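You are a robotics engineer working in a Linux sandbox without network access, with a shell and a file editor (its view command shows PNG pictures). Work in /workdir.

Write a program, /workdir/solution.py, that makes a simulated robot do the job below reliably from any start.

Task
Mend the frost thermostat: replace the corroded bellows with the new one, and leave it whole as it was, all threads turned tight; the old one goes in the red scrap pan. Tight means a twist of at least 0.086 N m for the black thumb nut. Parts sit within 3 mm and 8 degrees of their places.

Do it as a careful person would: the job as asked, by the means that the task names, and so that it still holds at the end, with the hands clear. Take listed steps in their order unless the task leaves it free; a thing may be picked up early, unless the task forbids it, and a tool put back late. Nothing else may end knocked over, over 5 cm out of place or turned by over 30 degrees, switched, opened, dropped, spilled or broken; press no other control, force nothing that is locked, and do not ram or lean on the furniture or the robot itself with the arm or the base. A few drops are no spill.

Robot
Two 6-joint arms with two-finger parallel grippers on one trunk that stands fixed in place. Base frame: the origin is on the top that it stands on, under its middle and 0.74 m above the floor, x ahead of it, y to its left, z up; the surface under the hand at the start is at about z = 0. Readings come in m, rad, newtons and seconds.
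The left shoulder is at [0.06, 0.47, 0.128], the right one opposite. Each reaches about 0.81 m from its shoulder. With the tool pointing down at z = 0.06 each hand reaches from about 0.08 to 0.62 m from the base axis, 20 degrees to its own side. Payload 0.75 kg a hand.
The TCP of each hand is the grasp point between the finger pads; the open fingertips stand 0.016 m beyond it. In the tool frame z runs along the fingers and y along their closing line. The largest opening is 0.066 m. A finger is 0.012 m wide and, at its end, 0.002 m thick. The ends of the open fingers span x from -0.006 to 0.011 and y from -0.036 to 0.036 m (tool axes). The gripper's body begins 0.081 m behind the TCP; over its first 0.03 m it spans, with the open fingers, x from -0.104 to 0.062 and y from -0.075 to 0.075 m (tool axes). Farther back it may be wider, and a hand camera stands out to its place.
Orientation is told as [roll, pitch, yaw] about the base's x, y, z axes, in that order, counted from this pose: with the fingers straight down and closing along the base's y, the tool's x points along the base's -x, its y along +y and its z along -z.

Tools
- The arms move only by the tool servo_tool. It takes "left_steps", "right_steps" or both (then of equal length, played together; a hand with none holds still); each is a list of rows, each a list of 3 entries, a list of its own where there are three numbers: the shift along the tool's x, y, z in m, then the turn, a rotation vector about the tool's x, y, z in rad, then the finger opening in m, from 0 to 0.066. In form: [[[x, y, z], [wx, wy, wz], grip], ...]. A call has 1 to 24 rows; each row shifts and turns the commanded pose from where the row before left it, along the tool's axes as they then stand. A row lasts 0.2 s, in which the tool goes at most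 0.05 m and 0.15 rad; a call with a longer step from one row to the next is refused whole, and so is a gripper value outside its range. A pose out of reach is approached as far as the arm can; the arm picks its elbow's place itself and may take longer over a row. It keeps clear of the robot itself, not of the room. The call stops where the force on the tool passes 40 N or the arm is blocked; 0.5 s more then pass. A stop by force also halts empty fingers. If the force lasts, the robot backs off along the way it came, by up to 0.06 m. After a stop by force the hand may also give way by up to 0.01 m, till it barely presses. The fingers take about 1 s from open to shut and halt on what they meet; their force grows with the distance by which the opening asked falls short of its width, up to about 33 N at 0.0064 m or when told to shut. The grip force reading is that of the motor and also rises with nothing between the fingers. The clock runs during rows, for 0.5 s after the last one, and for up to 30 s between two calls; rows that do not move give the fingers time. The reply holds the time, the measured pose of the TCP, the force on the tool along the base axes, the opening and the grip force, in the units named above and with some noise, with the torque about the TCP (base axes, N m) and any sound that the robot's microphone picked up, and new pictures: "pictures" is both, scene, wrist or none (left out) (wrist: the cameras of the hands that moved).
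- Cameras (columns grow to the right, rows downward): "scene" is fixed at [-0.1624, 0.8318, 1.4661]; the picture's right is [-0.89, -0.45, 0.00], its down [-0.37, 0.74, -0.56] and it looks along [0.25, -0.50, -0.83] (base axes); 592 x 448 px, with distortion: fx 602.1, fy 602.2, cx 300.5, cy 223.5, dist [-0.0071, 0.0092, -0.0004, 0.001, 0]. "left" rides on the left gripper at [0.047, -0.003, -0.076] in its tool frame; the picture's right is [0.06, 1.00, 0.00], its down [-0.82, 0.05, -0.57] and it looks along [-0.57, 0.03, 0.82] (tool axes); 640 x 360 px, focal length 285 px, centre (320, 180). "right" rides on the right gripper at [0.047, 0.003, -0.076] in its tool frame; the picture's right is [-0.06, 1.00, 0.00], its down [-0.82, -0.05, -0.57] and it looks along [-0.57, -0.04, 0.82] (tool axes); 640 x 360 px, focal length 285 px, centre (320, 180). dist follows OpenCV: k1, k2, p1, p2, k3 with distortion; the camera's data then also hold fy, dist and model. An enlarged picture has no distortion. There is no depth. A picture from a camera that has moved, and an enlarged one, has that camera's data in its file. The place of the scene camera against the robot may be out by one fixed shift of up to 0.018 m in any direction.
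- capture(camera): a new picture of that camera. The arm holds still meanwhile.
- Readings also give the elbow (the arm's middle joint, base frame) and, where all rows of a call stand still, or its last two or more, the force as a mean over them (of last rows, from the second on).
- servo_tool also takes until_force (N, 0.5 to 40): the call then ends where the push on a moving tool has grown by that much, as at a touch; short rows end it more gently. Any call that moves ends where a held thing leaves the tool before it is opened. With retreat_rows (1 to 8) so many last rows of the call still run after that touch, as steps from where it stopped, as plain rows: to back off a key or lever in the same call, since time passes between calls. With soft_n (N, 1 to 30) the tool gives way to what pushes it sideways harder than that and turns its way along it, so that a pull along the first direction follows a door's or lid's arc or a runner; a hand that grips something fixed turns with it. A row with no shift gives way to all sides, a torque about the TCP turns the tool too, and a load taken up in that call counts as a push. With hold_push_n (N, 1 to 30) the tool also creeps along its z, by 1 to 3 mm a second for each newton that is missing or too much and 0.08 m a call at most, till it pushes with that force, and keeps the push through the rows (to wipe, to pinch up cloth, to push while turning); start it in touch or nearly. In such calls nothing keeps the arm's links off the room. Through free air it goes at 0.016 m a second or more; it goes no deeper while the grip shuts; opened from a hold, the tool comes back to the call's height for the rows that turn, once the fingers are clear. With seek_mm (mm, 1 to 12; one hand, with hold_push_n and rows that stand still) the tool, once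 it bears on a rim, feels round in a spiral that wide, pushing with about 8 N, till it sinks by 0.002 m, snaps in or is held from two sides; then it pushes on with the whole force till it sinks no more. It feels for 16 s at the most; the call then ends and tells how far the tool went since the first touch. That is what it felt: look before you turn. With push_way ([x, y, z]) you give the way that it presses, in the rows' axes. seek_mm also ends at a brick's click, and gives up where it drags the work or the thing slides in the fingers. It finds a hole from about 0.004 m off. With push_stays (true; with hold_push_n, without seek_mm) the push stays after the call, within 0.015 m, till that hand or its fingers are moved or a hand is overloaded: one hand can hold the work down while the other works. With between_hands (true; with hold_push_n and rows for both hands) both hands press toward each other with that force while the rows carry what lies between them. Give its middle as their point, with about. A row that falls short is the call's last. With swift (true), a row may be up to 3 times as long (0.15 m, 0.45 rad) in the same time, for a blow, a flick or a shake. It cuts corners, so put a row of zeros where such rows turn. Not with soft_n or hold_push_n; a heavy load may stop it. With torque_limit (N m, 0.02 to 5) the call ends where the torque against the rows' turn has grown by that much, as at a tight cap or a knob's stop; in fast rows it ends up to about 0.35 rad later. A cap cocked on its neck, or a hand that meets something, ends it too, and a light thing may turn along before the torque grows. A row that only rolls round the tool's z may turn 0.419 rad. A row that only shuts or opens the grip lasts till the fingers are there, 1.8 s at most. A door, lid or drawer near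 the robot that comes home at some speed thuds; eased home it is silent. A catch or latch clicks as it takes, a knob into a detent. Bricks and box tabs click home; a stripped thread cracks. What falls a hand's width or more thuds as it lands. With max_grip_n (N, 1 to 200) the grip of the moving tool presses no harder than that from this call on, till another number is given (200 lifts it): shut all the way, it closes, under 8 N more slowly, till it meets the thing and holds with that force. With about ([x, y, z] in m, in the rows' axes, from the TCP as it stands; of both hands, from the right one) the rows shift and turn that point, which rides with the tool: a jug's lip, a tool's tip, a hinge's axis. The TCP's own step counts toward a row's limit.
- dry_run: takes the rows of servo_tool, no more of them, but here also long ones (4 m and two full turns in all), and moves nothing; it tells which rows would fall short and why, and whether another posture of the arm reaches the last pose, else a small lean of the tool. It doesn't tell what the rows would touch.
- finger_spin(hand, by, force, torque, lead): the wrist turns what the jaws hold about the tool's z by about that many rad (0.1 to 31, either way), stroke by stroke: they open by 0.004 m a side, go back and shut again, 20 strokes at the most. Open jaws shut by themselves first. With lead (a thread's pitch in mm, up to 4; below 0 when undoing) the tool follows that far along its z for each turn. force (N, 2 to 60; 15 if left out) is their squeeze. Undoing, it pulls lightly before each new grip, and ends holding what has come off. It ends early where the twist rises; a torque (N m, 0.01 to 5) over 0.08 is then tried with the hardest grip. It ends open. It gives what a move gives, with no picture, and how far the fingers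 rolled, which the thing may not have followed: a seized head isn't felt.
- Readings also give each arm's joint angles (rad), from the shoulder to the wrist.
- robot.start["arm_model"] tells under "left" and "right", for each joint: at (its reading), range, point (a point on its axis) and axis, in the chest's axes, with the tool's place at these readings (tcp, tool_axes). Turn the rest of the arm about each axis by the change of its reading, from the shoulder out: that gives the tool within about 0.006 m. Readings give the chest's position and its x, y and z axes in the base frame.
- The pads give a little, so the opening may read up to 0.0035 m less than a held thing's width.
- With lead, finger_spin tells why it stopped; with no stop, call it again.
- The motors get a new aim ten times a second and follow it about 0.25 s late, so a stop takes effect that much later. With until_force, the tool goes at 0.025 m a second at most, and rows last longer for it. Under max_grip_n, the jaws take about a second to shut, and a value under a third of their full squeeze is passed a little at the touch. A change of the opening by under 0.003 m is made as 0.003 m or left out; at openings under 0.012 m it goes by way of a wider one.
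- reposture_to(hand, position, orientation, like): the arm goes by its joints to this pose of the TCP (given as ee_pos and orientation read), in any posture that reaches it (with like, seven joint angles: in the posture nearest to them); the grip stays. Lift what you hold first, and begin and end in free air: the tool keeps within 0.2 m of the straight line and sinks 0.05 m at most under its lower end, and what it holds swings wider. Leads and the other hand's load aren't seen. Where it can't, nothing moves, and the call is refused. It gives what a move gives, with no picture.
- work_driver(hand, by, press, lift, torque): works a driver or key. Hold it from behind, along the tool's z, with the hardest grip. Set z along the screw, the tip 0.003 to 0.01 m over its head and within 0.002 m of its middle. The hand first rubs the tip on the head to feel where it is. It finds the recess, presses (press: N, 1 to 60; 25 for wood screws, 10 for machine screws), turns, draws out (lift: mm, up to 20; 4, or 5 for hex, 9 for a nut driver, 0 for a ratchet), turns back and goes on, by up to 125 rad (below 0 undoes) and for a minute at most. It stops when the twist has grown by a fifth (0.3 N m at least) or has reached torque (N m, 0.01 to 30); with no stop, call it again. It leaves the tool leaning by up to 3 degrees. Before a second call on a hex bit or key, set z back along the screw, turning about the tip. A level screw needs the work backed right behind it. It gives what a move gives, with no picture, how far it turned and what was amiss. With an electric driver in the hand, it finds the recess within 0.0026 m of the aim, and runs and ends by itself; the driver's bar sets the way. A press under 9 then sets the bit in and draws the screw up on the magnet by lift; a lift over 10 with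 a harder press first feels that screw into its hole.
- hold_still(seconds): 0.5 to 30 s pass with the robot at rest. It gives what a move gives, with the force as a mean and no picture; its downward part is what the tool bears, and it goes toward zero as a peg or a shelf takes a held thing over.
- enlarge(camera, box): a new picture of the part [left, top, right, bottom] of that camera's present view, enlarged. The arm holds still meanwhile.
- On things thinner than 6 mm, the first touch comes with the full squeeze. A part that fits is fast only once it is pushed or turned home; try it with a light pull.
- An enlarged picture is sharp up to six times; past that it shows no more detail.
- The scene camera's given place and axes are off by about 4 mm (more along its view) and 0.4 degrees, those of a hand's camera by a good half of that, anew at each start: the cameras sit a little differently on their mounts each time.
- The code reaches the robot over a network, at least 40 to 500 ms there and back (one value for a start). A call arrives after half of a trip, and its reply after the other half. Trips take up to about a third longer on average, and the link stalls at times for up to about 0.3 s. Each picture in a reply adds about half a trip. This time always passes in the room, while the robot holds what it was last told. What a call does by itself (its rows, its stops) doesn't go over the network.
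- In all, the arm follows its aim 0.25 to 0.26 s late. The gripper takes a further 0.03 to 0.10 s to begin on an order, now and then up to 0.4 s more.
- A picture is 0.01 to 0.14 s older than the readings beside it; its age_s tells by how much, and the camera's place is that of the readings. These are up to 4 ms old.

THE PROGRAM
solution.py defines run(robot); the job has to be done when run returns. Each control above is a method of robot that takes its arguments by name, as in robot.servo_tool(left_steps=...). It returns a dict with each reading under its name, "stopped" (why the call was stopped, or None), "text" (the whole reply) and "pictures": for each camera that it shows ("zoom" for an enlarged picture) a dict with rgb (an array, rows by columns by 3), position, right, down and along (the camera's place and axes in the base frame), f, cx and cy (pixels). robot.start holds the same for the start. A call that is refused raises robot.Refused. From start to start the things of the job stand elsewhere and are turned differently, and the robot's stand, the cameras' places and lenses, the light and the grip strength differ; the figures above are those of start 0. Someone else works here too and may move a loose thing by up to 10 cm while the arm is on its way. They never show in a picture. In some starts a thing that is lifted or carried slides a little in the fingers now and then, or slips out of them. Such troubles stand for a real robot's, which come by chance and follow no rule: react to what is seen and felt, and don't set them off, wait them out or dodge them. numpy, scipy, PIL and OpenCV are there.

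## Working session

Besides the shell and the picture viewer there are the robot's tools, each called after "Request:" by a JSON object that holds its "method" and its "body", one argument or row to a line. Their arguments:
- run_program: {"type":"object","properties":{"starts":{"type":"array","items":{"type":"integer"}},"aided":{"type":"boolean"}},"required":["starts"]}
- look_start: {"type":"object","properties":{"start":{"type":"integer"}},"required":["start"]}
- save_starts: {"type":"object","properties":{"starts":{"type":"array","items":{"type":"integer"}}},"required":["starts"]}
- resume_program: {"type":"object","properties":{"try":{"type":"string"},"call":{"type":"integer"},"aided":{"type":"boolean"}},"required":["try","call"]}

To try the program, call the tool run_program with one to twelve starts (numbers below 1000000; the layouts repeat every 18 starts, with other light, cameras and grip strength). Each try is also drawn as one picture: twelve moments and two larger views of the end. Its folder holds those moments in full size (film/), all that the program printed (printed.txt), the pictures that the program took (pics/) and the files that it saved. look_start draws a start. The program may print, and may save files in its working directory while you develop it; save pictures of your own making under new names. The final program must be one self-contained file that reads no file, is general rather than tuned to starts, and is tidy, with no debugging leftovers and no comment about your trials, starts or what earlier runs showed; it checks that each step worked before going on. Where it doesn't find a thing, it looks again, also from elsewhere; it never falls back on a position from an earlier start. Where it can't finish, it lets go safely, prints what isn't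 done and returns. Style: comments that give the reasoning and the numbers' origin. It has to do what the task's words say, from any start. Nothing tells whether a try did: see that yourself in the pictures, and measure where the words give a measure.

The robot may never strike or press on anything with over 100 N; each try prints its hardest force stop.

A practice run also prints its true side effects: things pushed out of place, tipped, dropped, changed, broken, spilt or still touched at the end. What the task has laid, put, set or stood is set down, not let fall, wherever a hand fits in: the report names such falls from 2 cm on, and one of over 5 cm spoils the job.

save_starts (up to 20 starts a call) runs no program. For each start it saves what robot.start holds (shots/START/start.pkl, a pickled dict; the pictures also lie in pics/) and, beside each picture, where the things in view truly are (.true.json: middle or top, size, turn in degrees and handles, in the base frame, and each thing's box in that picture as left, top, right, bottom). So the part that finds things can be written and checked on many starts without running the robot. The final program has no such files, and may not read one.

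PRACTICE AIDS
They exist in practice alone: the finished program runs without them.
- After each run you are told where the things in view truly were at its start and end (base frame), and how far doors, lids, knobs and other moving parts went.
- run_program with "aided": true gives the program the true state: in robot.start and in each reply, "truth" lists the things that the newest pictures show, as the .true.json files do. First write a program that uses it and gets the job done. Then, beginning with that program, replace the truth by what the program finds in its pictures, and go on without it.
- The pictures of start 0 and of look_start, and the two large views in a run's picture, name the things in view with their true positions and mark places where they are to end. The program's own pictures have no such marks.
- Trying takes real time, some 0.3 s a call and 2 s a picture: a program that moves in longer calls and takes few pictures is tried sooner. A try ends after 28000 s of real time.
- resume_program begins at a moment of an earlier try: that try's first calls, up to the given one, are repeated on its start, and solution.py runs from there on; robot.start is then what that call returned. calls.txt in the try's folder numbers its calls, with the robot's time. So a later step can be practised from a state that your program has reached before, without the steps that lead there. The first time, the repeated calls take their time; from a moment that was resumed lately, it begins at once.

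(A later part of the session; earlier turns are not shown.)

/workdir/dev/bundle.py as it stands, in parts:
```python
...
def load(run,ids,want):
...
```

```bash
cd /workdir; cat dev/lay.py; python3 dev/lay.py; cat dev/lib.py; cat /tmp/a.py
```

```text
import json,os,sys,glob
def layout(s):
    d={}
    for c in ('scene','left','right'):
        j=json.load(open(f'/workdir/shots/{s}/pics/000_{c}.true.json'))
        for t in (j if isinstance(j,list) else j.get('things',j.get('truth'))): d[t['name']]=t
    return d
if __name__=='__main__':
  for s in sorted((int(os.path.basename(p)) for p in glob.glob('/workdir/shots/*')),key=lambda s:(s%18,s)):
    try:d=layout(s)
    except Exception as e: print(s,e);continue
    f=lambda n:('%4d %4d %4d'%(d[n]['centre'][0]*1000,d[n]['centre'][1]*1000,d[n]['yaw']) if n in d else ' '*14)
    print('%3d'%s,'| th',f('vented cover'),'| kn',f('temperature knob'),'| tray',f('spares tray'),'| nb',f('new bellows'),'| pan',f('scrap pan'),'| leaf',f('leaflet'),d.get('leaflet',{}).get('size'))
  0 | th  130    6  -73 | kn  132   -2  -73 | tray  194  198 -117 | nb  194  198 -117 | pan  180 -158   83 | leaf  571   20 -109 [0.42, 0.193, 0.265]
 18 | th  130    6  -73 | kn  132   -2  -73 | tray  194  198 -117 | nb  194  198 -117 | pan  180 -158   83 | leaf  571   20 -109 [0.42, 0.193, 0.265]
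  1 | th  259 -130  -57 | kn  263 -136  -57 | tray  159   94  -69 | nb  159   94  -69 | pan  290 -320  -90 | leaf  656   24  -97 [0.42, 0.193, 0.265]
 19 | th  259 -130  -57 | kn  263 -136  -57 | tray  159   94  -69 | nb  159   94  -69 | pan  290 -320  -90 | leaf  656   24  -97 [0.42, 0.193, 0.265]
  2 | th  369   53  -54 | kn  374   46  -54 | tray  159  230 -121 | nb  159  230 -121 | pan  290 -220  -90 | leaf  595   99 -102 [0.42, 0.193, 0.265]
 20 | th  369   53  -54 | kn  374   46  -54 | tray  159  230 -121 | nb  159  230 -121 | pan  290 -220  -90 | leaf  595   99 -102 [0.42, 0.193, 0.265]
  3 | th  317    5  -64 | kn  321   -2  -64 | tray  353  205  -57 | nb  353  205  -57 | pan  290 -320  -90 | leaf  643   56  -91 [0.42, 0.193, 0.265]
 21 | th  317    5  -64 | kn  321   -2  -64 | tray  353  205  -57 | nb  353  205  -57 | pan  290 -320  -90 | leaf  643   56  -91 [0.42, 0.193, 0.265]
  4 | th  346   98 -144 | kn  339   93 -144 | tray  152  178  -85 | nb  152  178  -85 | pan  280  -80  122 | leaf  573  102  -80 [0.42, 0.193, 0.265]
 22 | th  346   98 -144 | kn  339   93 -144 | tray  152  178  -85 | nb  152  178  -85 | pan  280  -80  122 | leaf  573  102  -80 [0.42, 0.193, 0.265]
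  5 | th  334   -6  -96 | kn  334  -14  -96 | tray  274  172  -91 | nb  274  172  -91 | pan  290 -270  -90 | leaf  633   96  -93 [0.42, 0.193, 0.265]
 23 | th  334   -6  -96 | kn  334  -14  -96 | tray  274  172  -91 | nb  274  172  -91 | pan  290 -270  -90 | leaf  633   96  -93 [0.42, 0.193, 0.265]
  6 | th  177  -27   50 | kn  182  -21   50 | tray  116 -241   99 | nb  116 -241   99 | pan   60  270   90 | leaf                None
 24 | th  177  -27   50 | kn  182  -21   50 | tray  116 -241   99 | nb  116 -241   99 | pan   60  270   90 | leaf                None
  7 | th  341  -87  -46 | kn  346  -92  -46 | tray  198   44  -96 | nb  198   44  -96 | pan  170 -135  146 | leaf  559   28  -85 [0.42, 0.193, 0.265]
 25 | th  341  -87  -46 | kn  346  -92  -46 | tray  198   44  -96 | nb  198   44  -96 | pan  170 -135  146 | leaf  559   28  -85 [0.42, 0.193, 0.265]
  8 | th  387   -2 -109 | kn  385   -9 -109 | tray  203  208  -76 | nb  203  208  -76 | pan  290 -270  -90 | leaf  613 -101  -85 [0.42, 0.193, 0.265]
 26 | th  387   -2 -109 | kn  385   -9 -109 | tray  203  208  -76 | nb  203  208  -76 | pan  290 -270  -90 | leaf  613 -101  -85 [0.42, 0.193, 0.265]
  9 | th  125  -53   77 | kn  127  -45   77 | tray  107 -276   69 | nb  107 -276   69 | pan   60  270   90 | leaf                None
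 27 | th  125  -53   77 | kn  127  -45   77 | tray  107 -276   69 | nb  107 -276   69 | pan   60  270   90 | leaf                None
 10 | th   93   49  -87 | kn   93   42  -87 | tray                | nb   -6  287  -57 | pan   40 -270  -90 | leaf  320   82  -74 [0.42, 0.193, 0.265]
 11 | th  303  -76 -116 | kn  299  -83 -116 | tray  255  163  -92 | nb  255  163  -92 | pan  290 -370  -90 | leaf  551 -139 -103 [0.42, 0.193, 0.265]
 29 | th  303  -76 -116 | kn  299  -83 -116 | tray  255  163  -92 | nb  255  163  -92 | pan  290 -370  -90 | leaf  551 -139 -103 [0.42, 0.193, 0.265]
 12 | th  176   23 -116 | kn  173   16 -116 | tray   68  279  -67 | nb   68  279  -67 | pan   90 -220  -90 | leaf  379   -3  -88 [0.42, 0.193, 0.265]
 30 | th  176   23 -116 | kn  173   16 -116 | tray   68  279  -67 | nb   68  279  -67 | pan   90 -220  -90 | leaf  379   -3  -88 [0.42, 0.193, 0.265]
 13 | th  260  -99  -76 | kn  262 -107  -76 | tray                | nb  159  180  -76 | pan  240 -320  -90 | leaf  477  -41  -85 [0.42, 0.193, 0.265]
 31 | th  260  -99  -76 | kn  262 -107  -76 | tray  159  180  -76 | nb  159  180  -76 | pan  240 -320  -90 | leaf  477  -41  -85 [0.42, 0.193, 0.265]
 14 | th  287   75 -112 | kn  284   67 -112 | tray   76  241  -69 | nb   76  241  -69 | pan  140 -170  -90 | leaf  529  179  -92 [0.42, 0.193, 0.265]
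 32 | th  287   75 -112 | kn  284   67 -112 | tray   76  241  -69 | nb   76  241  -69 | pan  140 -170  -90 | leaf  529  179  -92 [0.42, 0.193, 0.265]
 15 | th  244  -35 -137 | kn  238  -41 -137 | tray  190  200 -105 | nb  190  200 -105 | pan  290 -320  -90 | leaf  580 -111  -85 [0.42, 0.193, 0.265]
 33 | th  244  -35 -137 | kn  238  -41 -137 | tray  190  200 -105 | nb  190  200 -105 | pan  290 -320  -90 | leaf  580 -111  -85 [0.42, 0.193, 0.265]
 16 | th  289 -100  -85 | kn  289 -108  -85 | tray  422  217  -54 | nb  422  217  -54 | pan  290 -320  -90 | leaf  589 -123 -109 [0.42, 0.193, 0.265]
 34 | th  289 -100  -85 | kn  289 -108  -85 | tray  422  217  -54 | nb  422  217  -54 | pan  290 -320  -90 | leaf                None
 17 | th  137  -24  168 | kn  129  -22  168 | tray   19 -232  104 | nb                | pan   60  170   90 | leaf                None
 35 | th  137  -24  168 | kn  129  -22  168 | tray   19 -232  104 | nb   19 -232  104 | pan   60  170   90 | leaf                None
import pickle,sys,os,glob,json,time
for f in ('00_geometry','10_arm','20_vision','25_parts'): exec(open(f'/workdir/src/{f}.py').read())
np.set_printoptions(precision=2,suppress=True,linewidth=200)
def nominal_cam(name):
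    s=1 if name=='left' else -1;a=35*DEG
    return pose(rot([0,0,-s*0.06])@np.c_[[0,1,0],[-np.cos(a),0,-np.sin(a)],[-np.sin(a),0,np.cos(a)]],(0.047,-s*0.003,-0.076))
def hidefingers(p,name,w):
    for sg in (-1,1):
        P=np.array([[x,sg*(w*500+y),z] for x,y,z in [(11,-1,19),(-5,-1,19),(11,4,19),(-5,4,19),(26,-1,-40),(-18,-1,-40),(26,60,-40),(-22,-1,-75),(-22,80,-75)]])*MM
        p.hide(apply(inv(nominal_cam(name)),P))
def overlay(p,shapes,count,sc=2):
    im=cv2.resize(p.rgb,None,fx=sc,fy=sc,interpolation=cv2.INTER_CUBIC)
    for i in range(count):
        P,at,n,c=p.edges(shapes,i)
        for a,cc in zip(at,c): cv2.circle(im,tuple(np.round(((a+.5)*sc-.5)*16).astype(int)),7*sc,(255,0,255) if norm(cc)>.2 else (0,200,255),-1,cv2.LINE_AA,4)
    return im[...,::-1].copy()
def sheet(ims,cols,path='/tmp/m.png',size=None):
    size=size or ims[0].shape[1::-1];ims=[cv2.resize(i,size,interpolation=cv2.INTER_AREA) for i in ims]
    while len(ims)%cols: ims.append(ims[0]*0)
    cv2.imwrite(path,np.vstack([np.hstack(ims[i:i+cols]) for i in range(0,len(ims),cols)]))
exec(open('/workdir/dev/lib.py').read());sys.path.insert(0,'dev');from lay import layout
I=np.eye(4)
M=dict(th=([(PLATE,I),(COVER,shift(z=10)),(KNOB,shift(8,0,58))],.124,'vented cover',2*np.pi),tray=([(SPARES_TRAY,I),(NEW_BELLOWS,shift(z=4))],.13,'spares tray',np.pi),pan=([(SCRAP_PAN,I)],.14,'scrap pan',np.pi),leaf=([(CARD,CARD_PLACE)],.42,'leaflet',2*np.pi))
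for s in list(range(18))+[20,24,27,35]:
    st=pickle.load(open(f'shots/{s}/start.pkl','rb'));d=layout(s%18)
    if s%18!=10: d.update(layout(s%18+18))
    V=[]
    for c in ('scene','left','right'):
        p=Picture(st['pictures'][c])
        if c!='scene': hidefingers(p,c,.066)
        V.append((p,p.told))
    out='%2d'%s;t=time.time()
    for k,(sh,size,n,per) in M.items():
        R=vote(V,sh,size,(.1,0),.75);T=R[0][1]
        if n in d:
            Tt=flat(*d[n]['centre'][:2],d[n]['yaw']*DEG)@shift(y=-30 if k=='leaf' else 0);e=(T-Tt)[:2,3]*1000;y=wrap(yaw_of(T)-yaw_of(Tt),per)/DEG
        else: e=T[:2,3]*1000;y=yaw_of(T)/DEG
        far=[r[0] for r in R if norm((r[1]-T)[:2,3])>.5*size]
        out+=' | %s %.2f/%.2f %4.0f %4.0f %4.0f%s'%(k,R[0][0],far[0] if far else 0,*e,y,' ' if n in d else '*')
    print(out,'%.1fs'%(time.time()-t))
```

```bash
cd /workdir; cat dev/h.py dev/m0.py dev/b.sh; cat dev/e20.py; ls runs
```

```text
import pickle
np.set_printoptions(precision=2,suppress=True,linewidth=200)
R0=FINGERS_DOWN
def nominal_cam(name):
    s=1 if name=='left' else -1
    R=rot([0,0,-s*0.06])@np.c_[[0,1,0],[-np.cos(np.radians(35)),0,-np.sin(np.radians(35))],[-np.sin(np.radians(35)),0,np.cos(np.radians(35))]]
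    return pose(R,(0.047,-s*0.003,-0.076))
LOG=[];HIDE=('vented cover','temperature knob')
def keep(tag,r,**kw):
    LOG.append((tag,r,kw)); pickle.dump(LOG,open('log.pkl','wb'))
def truth(r): return {t['name']:t for t in r['truth']}
def fmask(v,a):
    m=np.zeros((v.h,v.w),np.uint8)
    for sg in (-1,1):
        P=np.array([[x,sg*(a.w/2+y),z] for x,y,z in [(7,-1,17),(-7,-1,17),(7,4,17),(-7,4,17),(15,-1,-40),(-15,-1,-40),(17,30,-40),(-15,30,-40)]],float)
        P[:,0]*=MM;P[:,2]*=MM;P[:,1]=sg*(a.w/2+np.array([-1,-1,4,4,-1,-1,30,30])*MM)
        uv=v.px(apply(inv(a.cam),P));cv2.fillConvexPoly(m,cv2.convexHull(uv.astype(np.int32)),1)
    return cv2.dilate(m,np.ones((5,5)))
COVER=[box('cream',-62,62,-28,28,10,57),box('black',-62,62,-28,28,0,10)]
KNOB=[cyl('grey',8,0,22,58,60.5),cyl('grey',8,0,16,60.5,76.5),cyl('silver',8,0,12,76.5,76.7)]
def tp(r,name='thermostat wall plate'):
    t=truth(r)[name];return flat(*t['centre'][:2],np.radians(t['yaw']))
def tell(r,full=False): print([(t['name'],t.get('centre'),t.get('size') if full else '',t.get('yaw'),t.get('tilt'),t.get('foot_top_z')) for t in r['truth'] if t['name'] not in ('leaflet','scrap pan','red scrap pan','spares tray','new bellows')+HIDE])
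def tilted(TP,x,y,z,yaw,tilt=0,tip=(0.002,0,0.016)):
    R=rot([0,0,np.radians(yaw)])@rot([0,-np.radians(tilt),0])@R0
    return TP@pose(R,np.array([x,y,z])*MM-R@tip)
def sound(r): return [l for l in r['text'].split('\n') if 'sound' in l or 'hear' in l]
def brief(r): return ' | '.join(l for l in r['text'].split('\n') if not l.startswith(('left_','right_','chest','t:')))

Arm.w=property(lambda s:s.width)
Arm.cam=property(lambda s:nominal_cam(s.name))
def look(s,M,TP,tag,sig=(0.002,0.01),ranges=(8,4,2)):
    r=s.robot.capture(camera=s.name);keep(tag,r,q=s.q,delta=s.offset.copy(),TP=TP,w=s.w,name=s.name)
    v=View(r['pictures'][s.name]);v.mask=fmask(v,s)
    T,q=fit(v,M,inv(s.T@s.cam)@TP,*sig,ranges=ranges)
    s.offset=s.kin.inverse(TP@inv(T)@inv(s.cam),s.q+s.offset)-s.q
    print(tag,'look',round(q,2),np.degrees(s.offset));cv2.imwrite(f'v_{len(LOG):02d}_{tag}.png',draw(v,M,T)[...,::-1]);return r
def snap(s,tag,zoom=None):
    r=s.robot.capture(camera=s.name) if zoom is None else s.robot.enlarge(camera=s.name,box=zoom)
    keep(tag,r,q=s.q,delta=s.offset.copy(),w=s.w,name=s.name,T=s.T)
    p=r['pictures'][s.name if zoom is None else 'zoom'];cv2.imwrite(f'v_{len(LOG):02d}_{tag}.png',p['rgb'][...,::-1]);return r
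def resume(robot,start,path):
    st=pickle.load(open(f'/workdir/shots/{start}/start.pkl','rb'));r=robot.hold_still(seconds=0.5)
    A=[Arm(robot,n,r,st['arm_model'][n]) for n in ('right','left')];A[0].other=A[1];A[1].other=A[0]
    d=pickle.load(open('/workdir/runs/'+(path if path.endswith('pkl') else path+'/state.pkl'),'rb'))
    for a in A:
        if isinstance(d[a.name],dict): a.__dict__.update(d[a.name])
        else: sl,a.offset,a.opening=d[a.name];a.aim=a.q+SAG+sl*BAND
    return A,d.get('extra')
def save(A,extra=None): pickle.dump({**{a.name:{k:getattr(a,k) for k in ('aim','ease','ease_doubt','offset','opening')} for a in A},'extra':extra},open('state.pkl','wb'))
def inP(TP,a): return (inv(TP)@a.T@[0,0,0.016,1])[:3]*1000
def roll(a,ang,step=.3,dz=0,wait=0,**kw):
    n=int(np.ceil(abs(ang)/step));r=a.robot.servo_tool(**{a.name+'_steps':[[[0,0,0],[0,0,ang/n],a.opening]]*n+[[[0,0,0],[0,0,0],a.opening]]*wait},**kw);a.read(r);a.aim=a.aim+[0,0,0,0,0,ang];return r
def tl(r): print('   ',[(t['name'].split()[-1],[round(c*1000) for c in t['centre']],t['yaw'],t['tilt']) for t in r['truth'] if t['name'] not in ('leaflet','scrap pan','red scrap pan','spares tray','new bellows')+HIDE])
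def see(a,M,name='thermostat wall plate',tag='l',sig=(0.002,0.01),ranges=(8,4,2),near=None,off=None):
    """look, with the part's pose from the truth of the same picture"""
    r=a.robot.capture(camera=a.name);ts=[t for t in r['truth'] if t['name']==name]
    t=min(ts,key=lambda t:0 if near is None else norm(np.array(t['centre'][:2])-near));TP=flat(*t['centre'][:2],t['yaw']*DEG)
    if off is not None: TP=TP@off
    keep(tag,r,q=a.q,delta=a.offset.copy(),TP=TP,w=a.w,name=a.name)
    v=View(r['pictures'][a.name]);v.mask=fmask(v,a)
    T,q=fit(v,M,inv(a.T@a.cam)@TP,*sig,ranges=ranges)
    a.offset=a.kin.inverse(TP@inv(T)@inv(a.cam),a.q+a.offset)-a.q
    cv2.imwrite(f'v_{len(LOG):02d}_{tag}.png',draw(v,M,T)[...,::-1]);return TP,r
TIP=(0,0,0.016)
def over(TP,x,y,z,yaw): return tilted(TP,x,y,z,yaw,0,TIP)
def up(a,mm,**k): a.settle(shift(0,0,mm)@a.T,1.5,2,**k)
def mark(A,name,extra=None):
    n=A[0].robot.hold_still(seconds=.5);print('MARK',name,n['t'])
    pickle.dump({**{a.name:{k:getattr(a,k) for k in ('aim','ease','ease_doubt','offset','opening')} for a in A},'extra':extra},open(f'state_{name}.pkl','wb'))
def setdown(a,x,y,ztip,yaw,hi=75):
    T0=a.T;a.settle(pose(T0[:3,:3],np.r_[T0[:2,3],hi*MM+.016]),2,2)
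    P=flat(x,y);a.settle(over(P,0,0,hi,yaw),2,2);a.settle(over(P,0,0,ztip+12,yaw),1,2)
    for z in np.arange(ztip+9,ztip-14,-3):
        a.nudge(over(P,0,0,z,yaw),free=False);e=inP(P,a)[2]-z
        if e>2.5: break
    print('setdown',inP(P,a),a.force);a.push([0,0,-1]);a.grip(min(.066,a.w+.012));up(a,50)
PAR=dict(tx0=-56.,tx1=-42.,ty=17.,tz=23.,px=56.5,py=22.5,pr=2.5,pz=14.5,postr=4.5,studr=2.5,barz0=35.,barz1=41.,rx=12.,ry=11.,rz=48.,hr=5.,hz=52.,nr=7.7,nh=3.,spr=3.,ringr=11.,ringi=8.,ringz=13.,br=19.,bz0=14.,bz1=30.,hole=3.,pl=62.,pw=28.,ph=10.,bl=47.,bw=12.,nz=51.)
def models(P):
    g=type('P',(),P)
    plate=[box('black',-g.pl,g.pl,-g.pw,g.pw,0,g.ph),box('white',g.tx0,g.tx1,-g.ty,g.ty,10,g.tz)]+[cyl('steel',x,0,g.postr,10,35) for x in (-30,46)]+[cyl('steel',x,0,g.studr,35,48.5) for x in (-30,46)]
    bridge=[box('steel',8-g.bl,8+g.bl,-g.bw,g.bw,g.barz0,g.barz1),box('red',8-g.rx,8+g.rx,-g.ry,g.ry,g.barz1,g.rz),cyl('brass',8,0,g.hr,g.rz,g.hz),cyl('brass',8,0,g.spr,g.hz,67)]
    nuts=[cyl('black',x,0,g.nr,41,g.nz) for x in (-30,46)]
    old=[cyl('rust',8,0,g.br,g.bz0,g.bz1)]
    return plate,bridge,nuts,old
PLATE,BRIDGE,NUTS,OLD=models(PAR)
NEW=[cyl('brass',0,0,19,4,19),cyl('brass',0,0,3.5,19,21)]
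def held(a,M,P,tag='h',sig=(.002,.02),ranges=(8,4,2)):
    r=a.robot.capture(camera=a.name);keep(tag,r,q=a.q,delta=a.offset.copy(),TP=P,w=a.w,name=a.name)
    v=View(r['pictures'][a.name]);v.mask=fmask(v,a)
    T,q=fit(v,M,inv(a.T@a.cam)@P,*sig,ranges=ranges)
    cv2.imwrite(f'v_{len(LOG):02d}_{tag}.png',draw(v,M,T)[...,::-1]);H=a.cam@T;print('held',round(q,2),H[:3,3]*1000,rotvec(H[:3,:3].T@inv(a.T)[:3,:3]@P[:3,:3])/DEG);return H
def see2(a,M,others,name='thermostat wall plate',tag='l',sig=(0.002,0.01),ranges=(8,4,2),TP=None):
    r=a.robot.capture(camera=a.name)
    if TP is None: t=[t for t in r['truth'] if t['name']==name][0];TP=flat(*t['centre'][:2],t['yaw']*DEG)
    keep(tag,r,q=a.q,delta=a.offset.copy(),TP=TP,w=a.w,name=a.name)
    v=View(r['pictures'][a.name]);v.mask=fmask(v,a);O=[(m,inv(a.cam)@H) for m,H in others]
    T,q=fit(v,M,inv(a.T@a.cam)@TP,*sig,others=O,ranges=ranges)
    a.offset=a.kin.inverse(TP@inv(T)@inv(a.cam),a.q+a.offset)-a.q
    cv2.imwrite(f'v_{len(LOG):02d}_{tag}.png',draw(v,M,T,others=O)[...,::-1]);return TP,r
def sink(a,G,H,z0,z1,step=1.5,lag=2.5):
    for z in np.arange(z0,z1-.01,-step):
        a.nudge(shift(0,0,z)@G@inv(H),free=False);e=(inv(G)@a.T@H)[:3,3]*1000;print('  z',z,e,a.force)
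        if e[2]-z>lag: break
    return e
cd /workdir; cat src/00_geometry.py src/10_arm.py dev/v1.py dev/h.py dev/m0.py dev/$1.py > solution.py
def shot(a,tag,P,half):
    pc=apply(inv(a.T@a.cam),P[:3,3]);uv=pc[:2]/pc[2]*285.3+[320,180];h=half*285.3/pc[2];w=h*16/9
    w=min(w,319);h=w*9/16;c=np.clip(uv,[w,h],[640-w,360-h])
    r=a.robot.enlarge(camera=a.name,box=[int(c[0]-w),int(c[1]-h),int(c[0]+w),int(c[1]+h)]);keep(tag,r,q=a.q,delta=a.offset.copy(),w=a.w,name=a.name,T=a.T,P=P)
    cv2.imwrite(f'v_{len(LOG):02d}_{tag}.png',r['pictures']['zoom']['rgb'][...,::-1])
def view(a,P,az,tilt,D,ray=13):
    R=rot([0,0,az*DEG])@rot([0,-tilt*DEG,0])@R0
    d=R@np.array([-np.sin(ray*DEG),0,np.cos(ray*DEG)]);C=P[:3,3]-d*D
    a.settle(pose(R,C-R@a.cam[:3,3]),2,2)
def run(robot):
    A,_=resume(robot,13,'027_start13/state_handed.pkl');a,b=A
    for tag,P,half,D in (('plate',flat(.272,-.145,0,.02),.05,.16),('nut',flat(.209,-.212,0,.005),.014,.13),('bridge',flat(.185,-.051,0,.012),.036,.145),('knob',flat(.191,-.157,0,.01),.028,.14),('new',flat(.202,.032,0,.01),.025,.135),('cover',flat(.103,-.145,0,.03),.06,.17)):
        for az,tilt in ((-75,0),(-30,0),(20,0),(20,30),(65,0),(105,0),(105,30),(150,0)):
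            if tag=='new' and az not in (20,105): continue
            view(a,P,az,tilt,D+(.02 if tilt else 0));shot(a,tag,P,half)
        a.settle(shift(0,0,60)@a.T,3,1)
002_start1
003_start16
004_start16
005_start13
005_start16
006_start16
007_start13
008_start13
009_start13
010_start13
011_start13
012_start13
013_start13
014_start13
015_start13
016_start13
016_start31
016_start49
017_start13
017_start31
018_start13
018_start19
019_start13
020_start13
020_start31
020_start49
021_start13
022_start13
023_start13
024_start13
025_start13
026_start13
027_start13
028_start13
029_start13
```

View /workdir/start0/pics/000_scene.png

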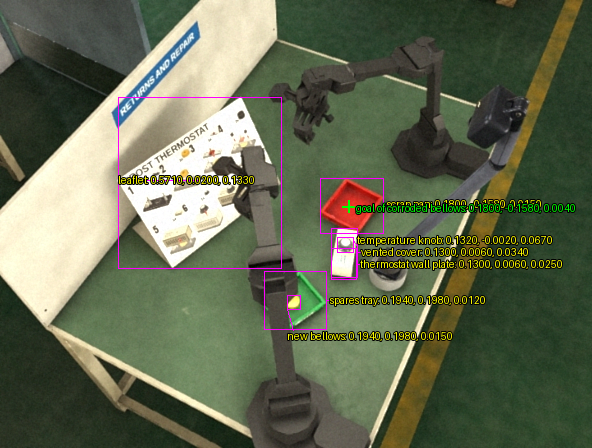

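```bash
cd /workdir; cat dev/mont.py; python3 dev/mont.py /tmp/m.png 5 0.65 $(for s in 0 1 2 3 4 5 6 7 8 9 10 11 12 13 14 15 16 17; do echo shots/$s/pics/000_scene.png; done)
```

```text
import sys
from PIL import Image, ImageDraw
# usage: mont.py out cols [scale] files...
out=sys.argv[1]; cols=int(sys.argv[2]); sc=float(sys.argv[3]); fs=sys.argv[4:]
ims=[Image.open(f).convert('RGB') for f in fs]
ims=[i.resize((int(i.width*sc),int(i.height*sc)),Image.LANCZOS) for i in ims]
w=max(i.width for i in ims);h=max(i.height for i in ims)
W=Image.new('RGB',(w*cols,h*((len(ims)+cols-1)//cols)))
for k,i in enumerate(ims):
    ImageDraw.Draw(i).text((3,3),fs[k].split('/')[-1],fill=(255,255,0))
    W.paste(i,((k%cols)*w,(k//cols)*h))
W.save(out)
```

View /tmp/m.png

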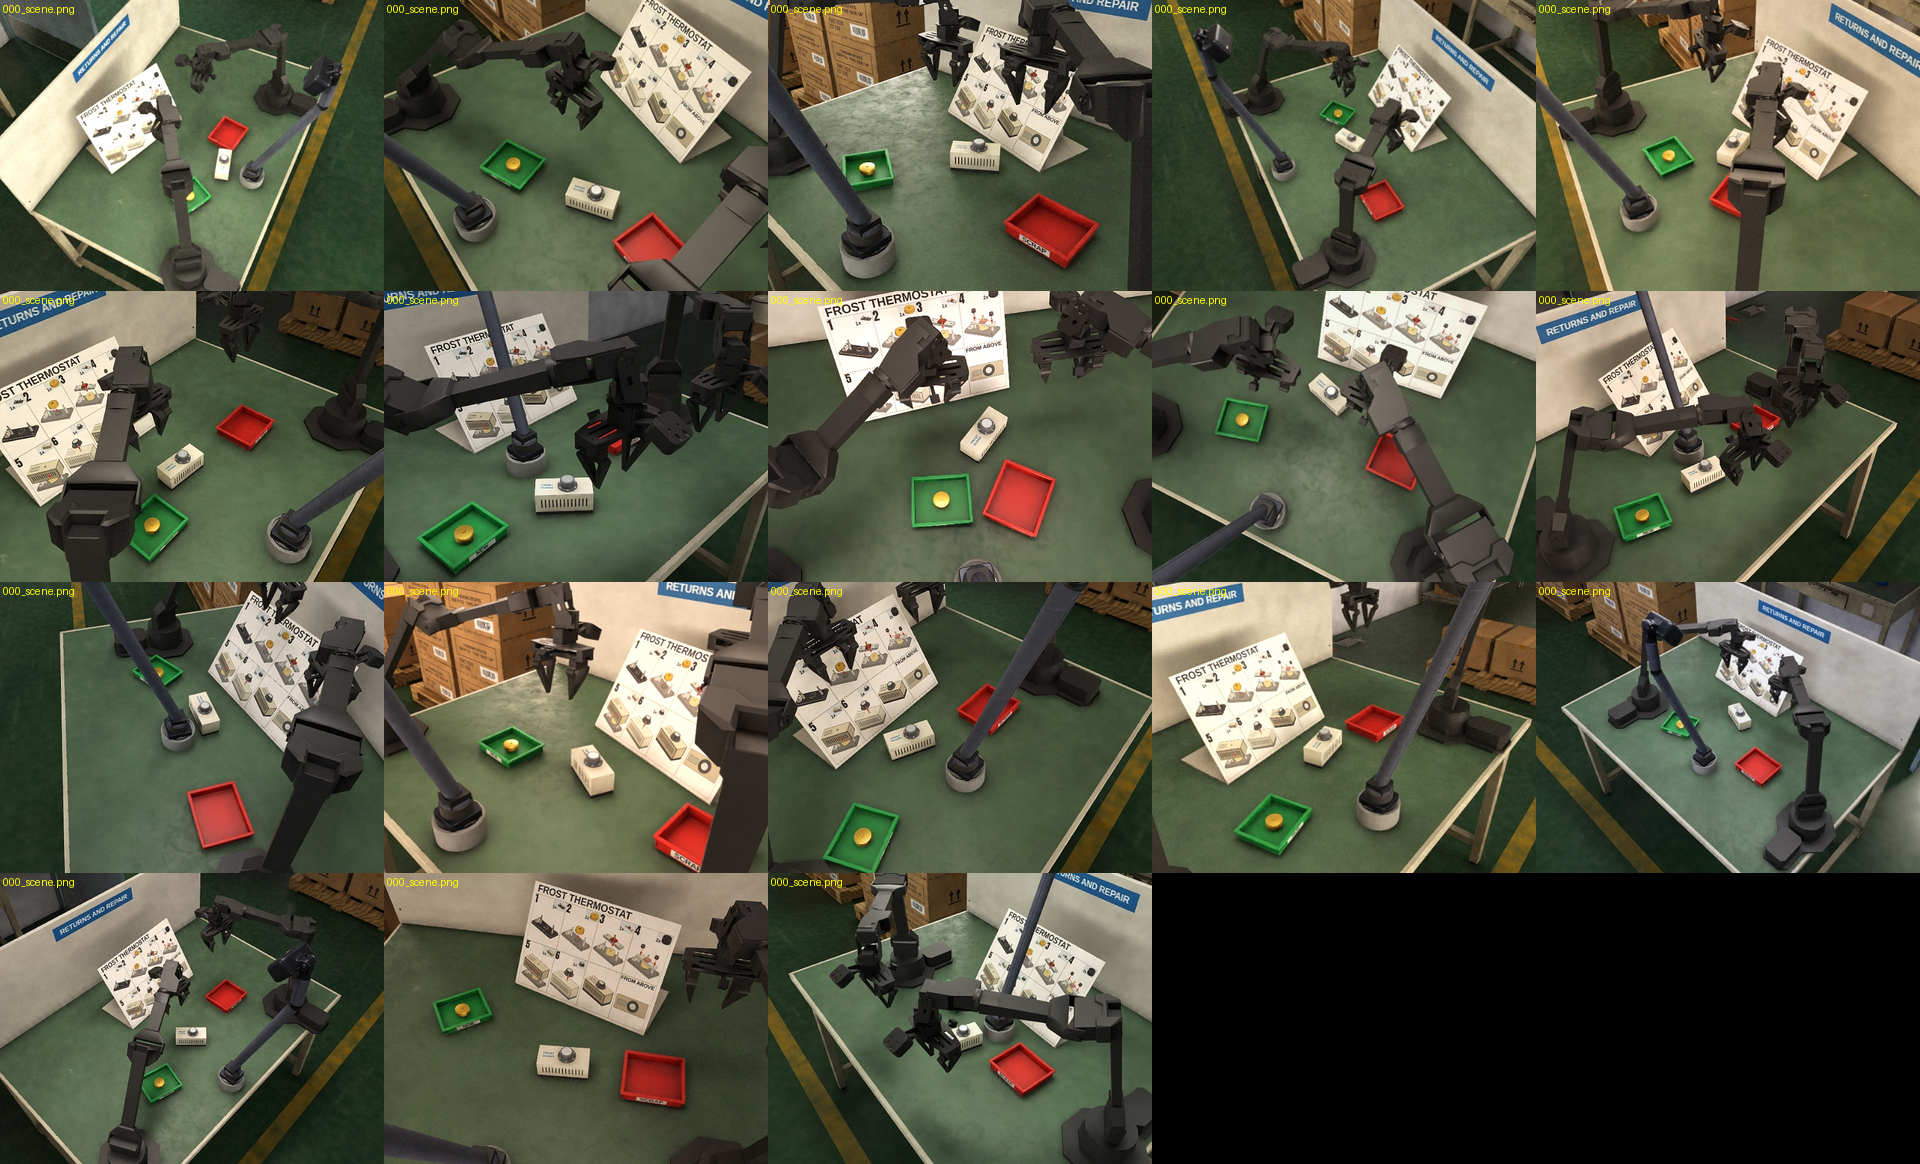

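```bash
cd /workdir; python3 - <<'E'
import pickle,numpy as np
np.set_printoptions(precision=3,suppress=True,linewidth=200)
st=pickle.load(open('shots/0/start.pkl','rb'))
print(st.keys())
for n in ('left','right'):
    for k,v in st['arm_model'][n].items(): print(n,k,np.array(v).round(3).tolist())
print(st['text'][:300] if 'text' in st else '')
for s in range(18):
    st=pickle.load(open(f'shots/{s}/start.pkl','rb'))
    print(s,st['left_ee_pos'],st['left_orientation'],st['right_ee_pos'],st['right_orientation'],st['chest position'],np.array(st['arm_model']['left']['point'][1]),np.array(st['arm_model']['right']['point'][1]))
E
grep -h " look " runs/0*/printed.txt | awk 'NR%4==0' | head -50
```

```text
dict_keys(['stopped', 'text', 't', 'left_ee_pos', 'left_orientation', 'left_contact_force', 'left_torque', 'left_gripper_width', 'left_grip_force', 'left_joint angles', 'left_elbow', 'right_ee_pos', 'right_orientation', 'right_contact_force', 'right_torque', 'right_gripper_width', 'right_grip_force', 'right_joint angles', 'right_elbow', 'chest position', 'chest axes', 'pictures', 'arm_model'])
left at [0.938, 0.462, 0.0, 0.973, 0.001, 1.72, 0.936]
left range [[-3.054, 3.054], [-1.815, 1.222], [0.0, 0.0], [0.035, 3.107], [-3.054, 3.054], [-1.833, 2.199], [-3.054, 3.054]]
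left point [[0.06, 0.47, -0.048], [0.06, 0.47, 0.0], [0.06, 0.47, 0.0], [0.171, 0.319, 0.242], [0.288, 0.16, 0.269], [0.346, 0.08, 0.283], [0.346, 0.081, 0.178]]
left axis [[0.0, 0.0, -1.0], [0.806, 0.592, 0.0], [0.0, 0.0, 0.0], [0.806, 0.592, 0.0], [-0.586, 0.799, -0.136], [0.806, 0.592, -0.001], [0.008, -0.01, 1.0]]
d look 0.63 [ 0.2  -1.24  1.05  1.59 -1.76 -1.27]
hc look 0.31 [ 1.18  0.37 -0.93  2.73 -1.9  -0.07]
cov look 0.9 [-0.14 -0.81  0.61  1.98 -1.27 -1.67]
cov look 0.9 [-0.13 -0.85  0.6   1.92 -1.27 -1.6 ]
h look 0.84 [ 0.18  0.18  0.13 -0.28 -0.13 -0.71]
n look 0.54 [ 0.13 -1.06  0.7   1.57 -1.3  -1.49]
n look 0.51 [-0.23 -0.82  0.3   2.2  -0.84 -2.08]
n look 0.52 [ 0.33 -1.09  0.97  1.35 -0.9   0.41]
n look 0.52 [ 0.47 -1.28  1.24  1.33 -1.12  2.02]
n look 0.41 [ 0.67 -0.87  0.63  1.05 -0.85  1.37]
n look 0.58 [ 0.89 -0.4  -0.12  1.19 -0.85 -0.28]Traceback (most recent call last):
  File "<stdin>", line 6, in <module>
numpy._core._exceptions._UFuncOutputCastingError: Cannot cast ufunc 'multiply' output from dtype('float64') to dtype('bool') with casting rule 'same_kind'
```

```bash
cd /workdir; grep -l "pop\|spindle" dev/e*.py; cat dev/e8.py; echo ------; cat dev/e16.py; echo -----; cat runs/013_start13/printed.txt | cut -c1-220 | tail -30
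```

```text
dev/e7.py
def run(robot):
    a,b=resume(robot,13,'010_start13');TP=flat(0.261,-0.099,np.radians(-75))
    b.delta=np.radians([.37,.13,-.19,-.8,.06,.03]);a.delta=np.radians([-0.14,-0.81,0.61,1.98,-1.27,-1.67]);a.g=.066
    b.step(tilted(TP,-200,-30,170,0,20))
    a.go(tilted(TP,0,0,66,0,0),tol=.7,n=4);a.look(COVER,TP,'cov')
    a.go(tilted(TP,0,0,62,0,0),tol=.7,n=4)
    a.go(tilted(TP,0,0,35,0,0),tol=.7,n=3,speed=.01);a.look(COVER,TP,'cov')
    r=a.grip(0,wait=4,max_grip_n=20);print(a.w,r['right_grip_force'])
    for z in (40,45,55):
        T=tilted(TP,0,0,z,0,0)
        r=a.step(T,speed=.003);print(z,a.err(T),a.F,a.w,r['stopped'],sound(r));tell(a.snap('up'))
    save(a,b)
------
def nutat(r,TP,x): return min([t for t in r['truth'] if 'nut' in t['name']],key=lambda t:norm(t['centre'][:2]-apply(TP,[x*MM,0,0])[:2]))
def unscrew(a,x):
    M=PLATE+BRIDGE;z=45.
    for k in range(15):
        TP,r=see(a,M);a.settle(over(TP,x,0,z,0),.5,4);p0=inP(TP,a)
        a.grip(0,max_grip_n=200);w=a.w;q=a.q.copy();a.push([0,0,-15 if k==0 else -6])
        r=roll(a,-np.pi,.3);F=a.force;q[5]=a.q[5];a.stride(q,free=False);r=snap(a,'r');n=nutat(r,TP,x)
        print(k,p0,inP(TP,a),w,a.w,F,n['centre'],n['yaw'],n['tilt'],truth(r)['thermostat wall plate']['yaw'],sound(r));z=n['centre'][2]*1000-1
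        if k>=11:
            q=a.q.copy();a.stride(a.angles_for(shift(0,0,5)@a.T),free=False);r=snap(a,'lift');tl(r)
            if truth(r)['thermostat wall plate']['tilt']==0 and truth(r)['thermostat wall plate']['foot_top_z'][0]<.001: up(a,12);tl(snap(a,'off'));snap(a,'offz',[240,70,400,160]);return
            a.stride(q,free=False)
        a.grip(.028);roll(a,np.pi,.41)
def rise(a,mm): a.stride(a.angles_for(shift(0,0,mm)@a.T),free=False)
def run(robot):
    A,_=resume(robot,13,'024_start13/state_nutA.pkl');a,b=A
    setdown(a,.21,-.215,4,100);TP=flat(.261,-.11,-71*DEG)
    a.opening=.028;a.settle(over(TP,-30,0,85,90),1);a.settle(over(TP,-30,0,80,0),1);TP,r=see(a,PLATE+BRIDGE);a.settle(over(TP,-30,0,58,0),1)
    unscrew(a,-30);mark(A,'nutB');setdown(a,.255,-.21,4,100)
    a.opening=.04;a.settle(over(TP,8,0,85,90),1);TP,r=see(a,PLATE+BRIDGE);snap(a,'bz',[160,40,480,220]);a.settle(over(TP,8,0,60,90),1);TP,r=see(a,PLATE+BRIDGE);mark(A,'atbridge')
    a.settle(over(TP,8,0,43,90),.5,speed=.03);a.grip(0,max_grip_n=20);print('bridge w',a.w);snap(a,'b')
    for k in range(4): rise(a,4);print(inP(TP,a),a.force);tl(snap(a,'b'))
    mark(A,'bridgeup')
-----
[-0.9  0.  12.4] [18.48 -1.29 68.81]
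0 [23.   -1.15 42.21] [18.68 -1.33 68.82] [  2.3   1.5 -11.4] [-1.2 -0.8 12.2] 0.0552 0.0046 None []
1 [23.43 -1.87 42.38] [19.14 -1.69 69.34] [  0.5  -0.6 -12.9] [-1.2 -0.4 12.5] 0.0552 0.0046 None []
2 [23.87 -2.61 42.85] [19.45 -2.28 69.68] [  1.5   3.1 -21. ] [-1.7 -1.  13.7] 0.0552 0.0046 None []
3 [24.59 -3.55 43.07] [19.98 -3.04 70.09] [  0.8   1.3 -23.6] [-1.3 -1.5 12.3] 0.0552 0.0046 None []
4 [23.73 -3.03 46.94] [19.49 -3.57 67.86] [  1.8   0.5 -22.6] [-1.4 -3.2 10.8] 0.0552 0.0046 None ['heard: pop']
5 [23.83 -3.89 47.5 ] [20.01 -4.38 68.16] [  1.2   4.3 -23.8] [-1.7 -3.6 10.9] 0.0552 0.0046 None []
[('thermostat wall plate', [0.259, -0.106, 0.025], '', -75.0, 0, [0.0, 0.05]), ('switch bridge', [0.261, -0.114, 0.051], '', -75.0, 0, [0.033, 0.069]), ('vented cover', [0.258, -0.106, 0.04], '', -75.0, 3, [0.014, 0.066]
```

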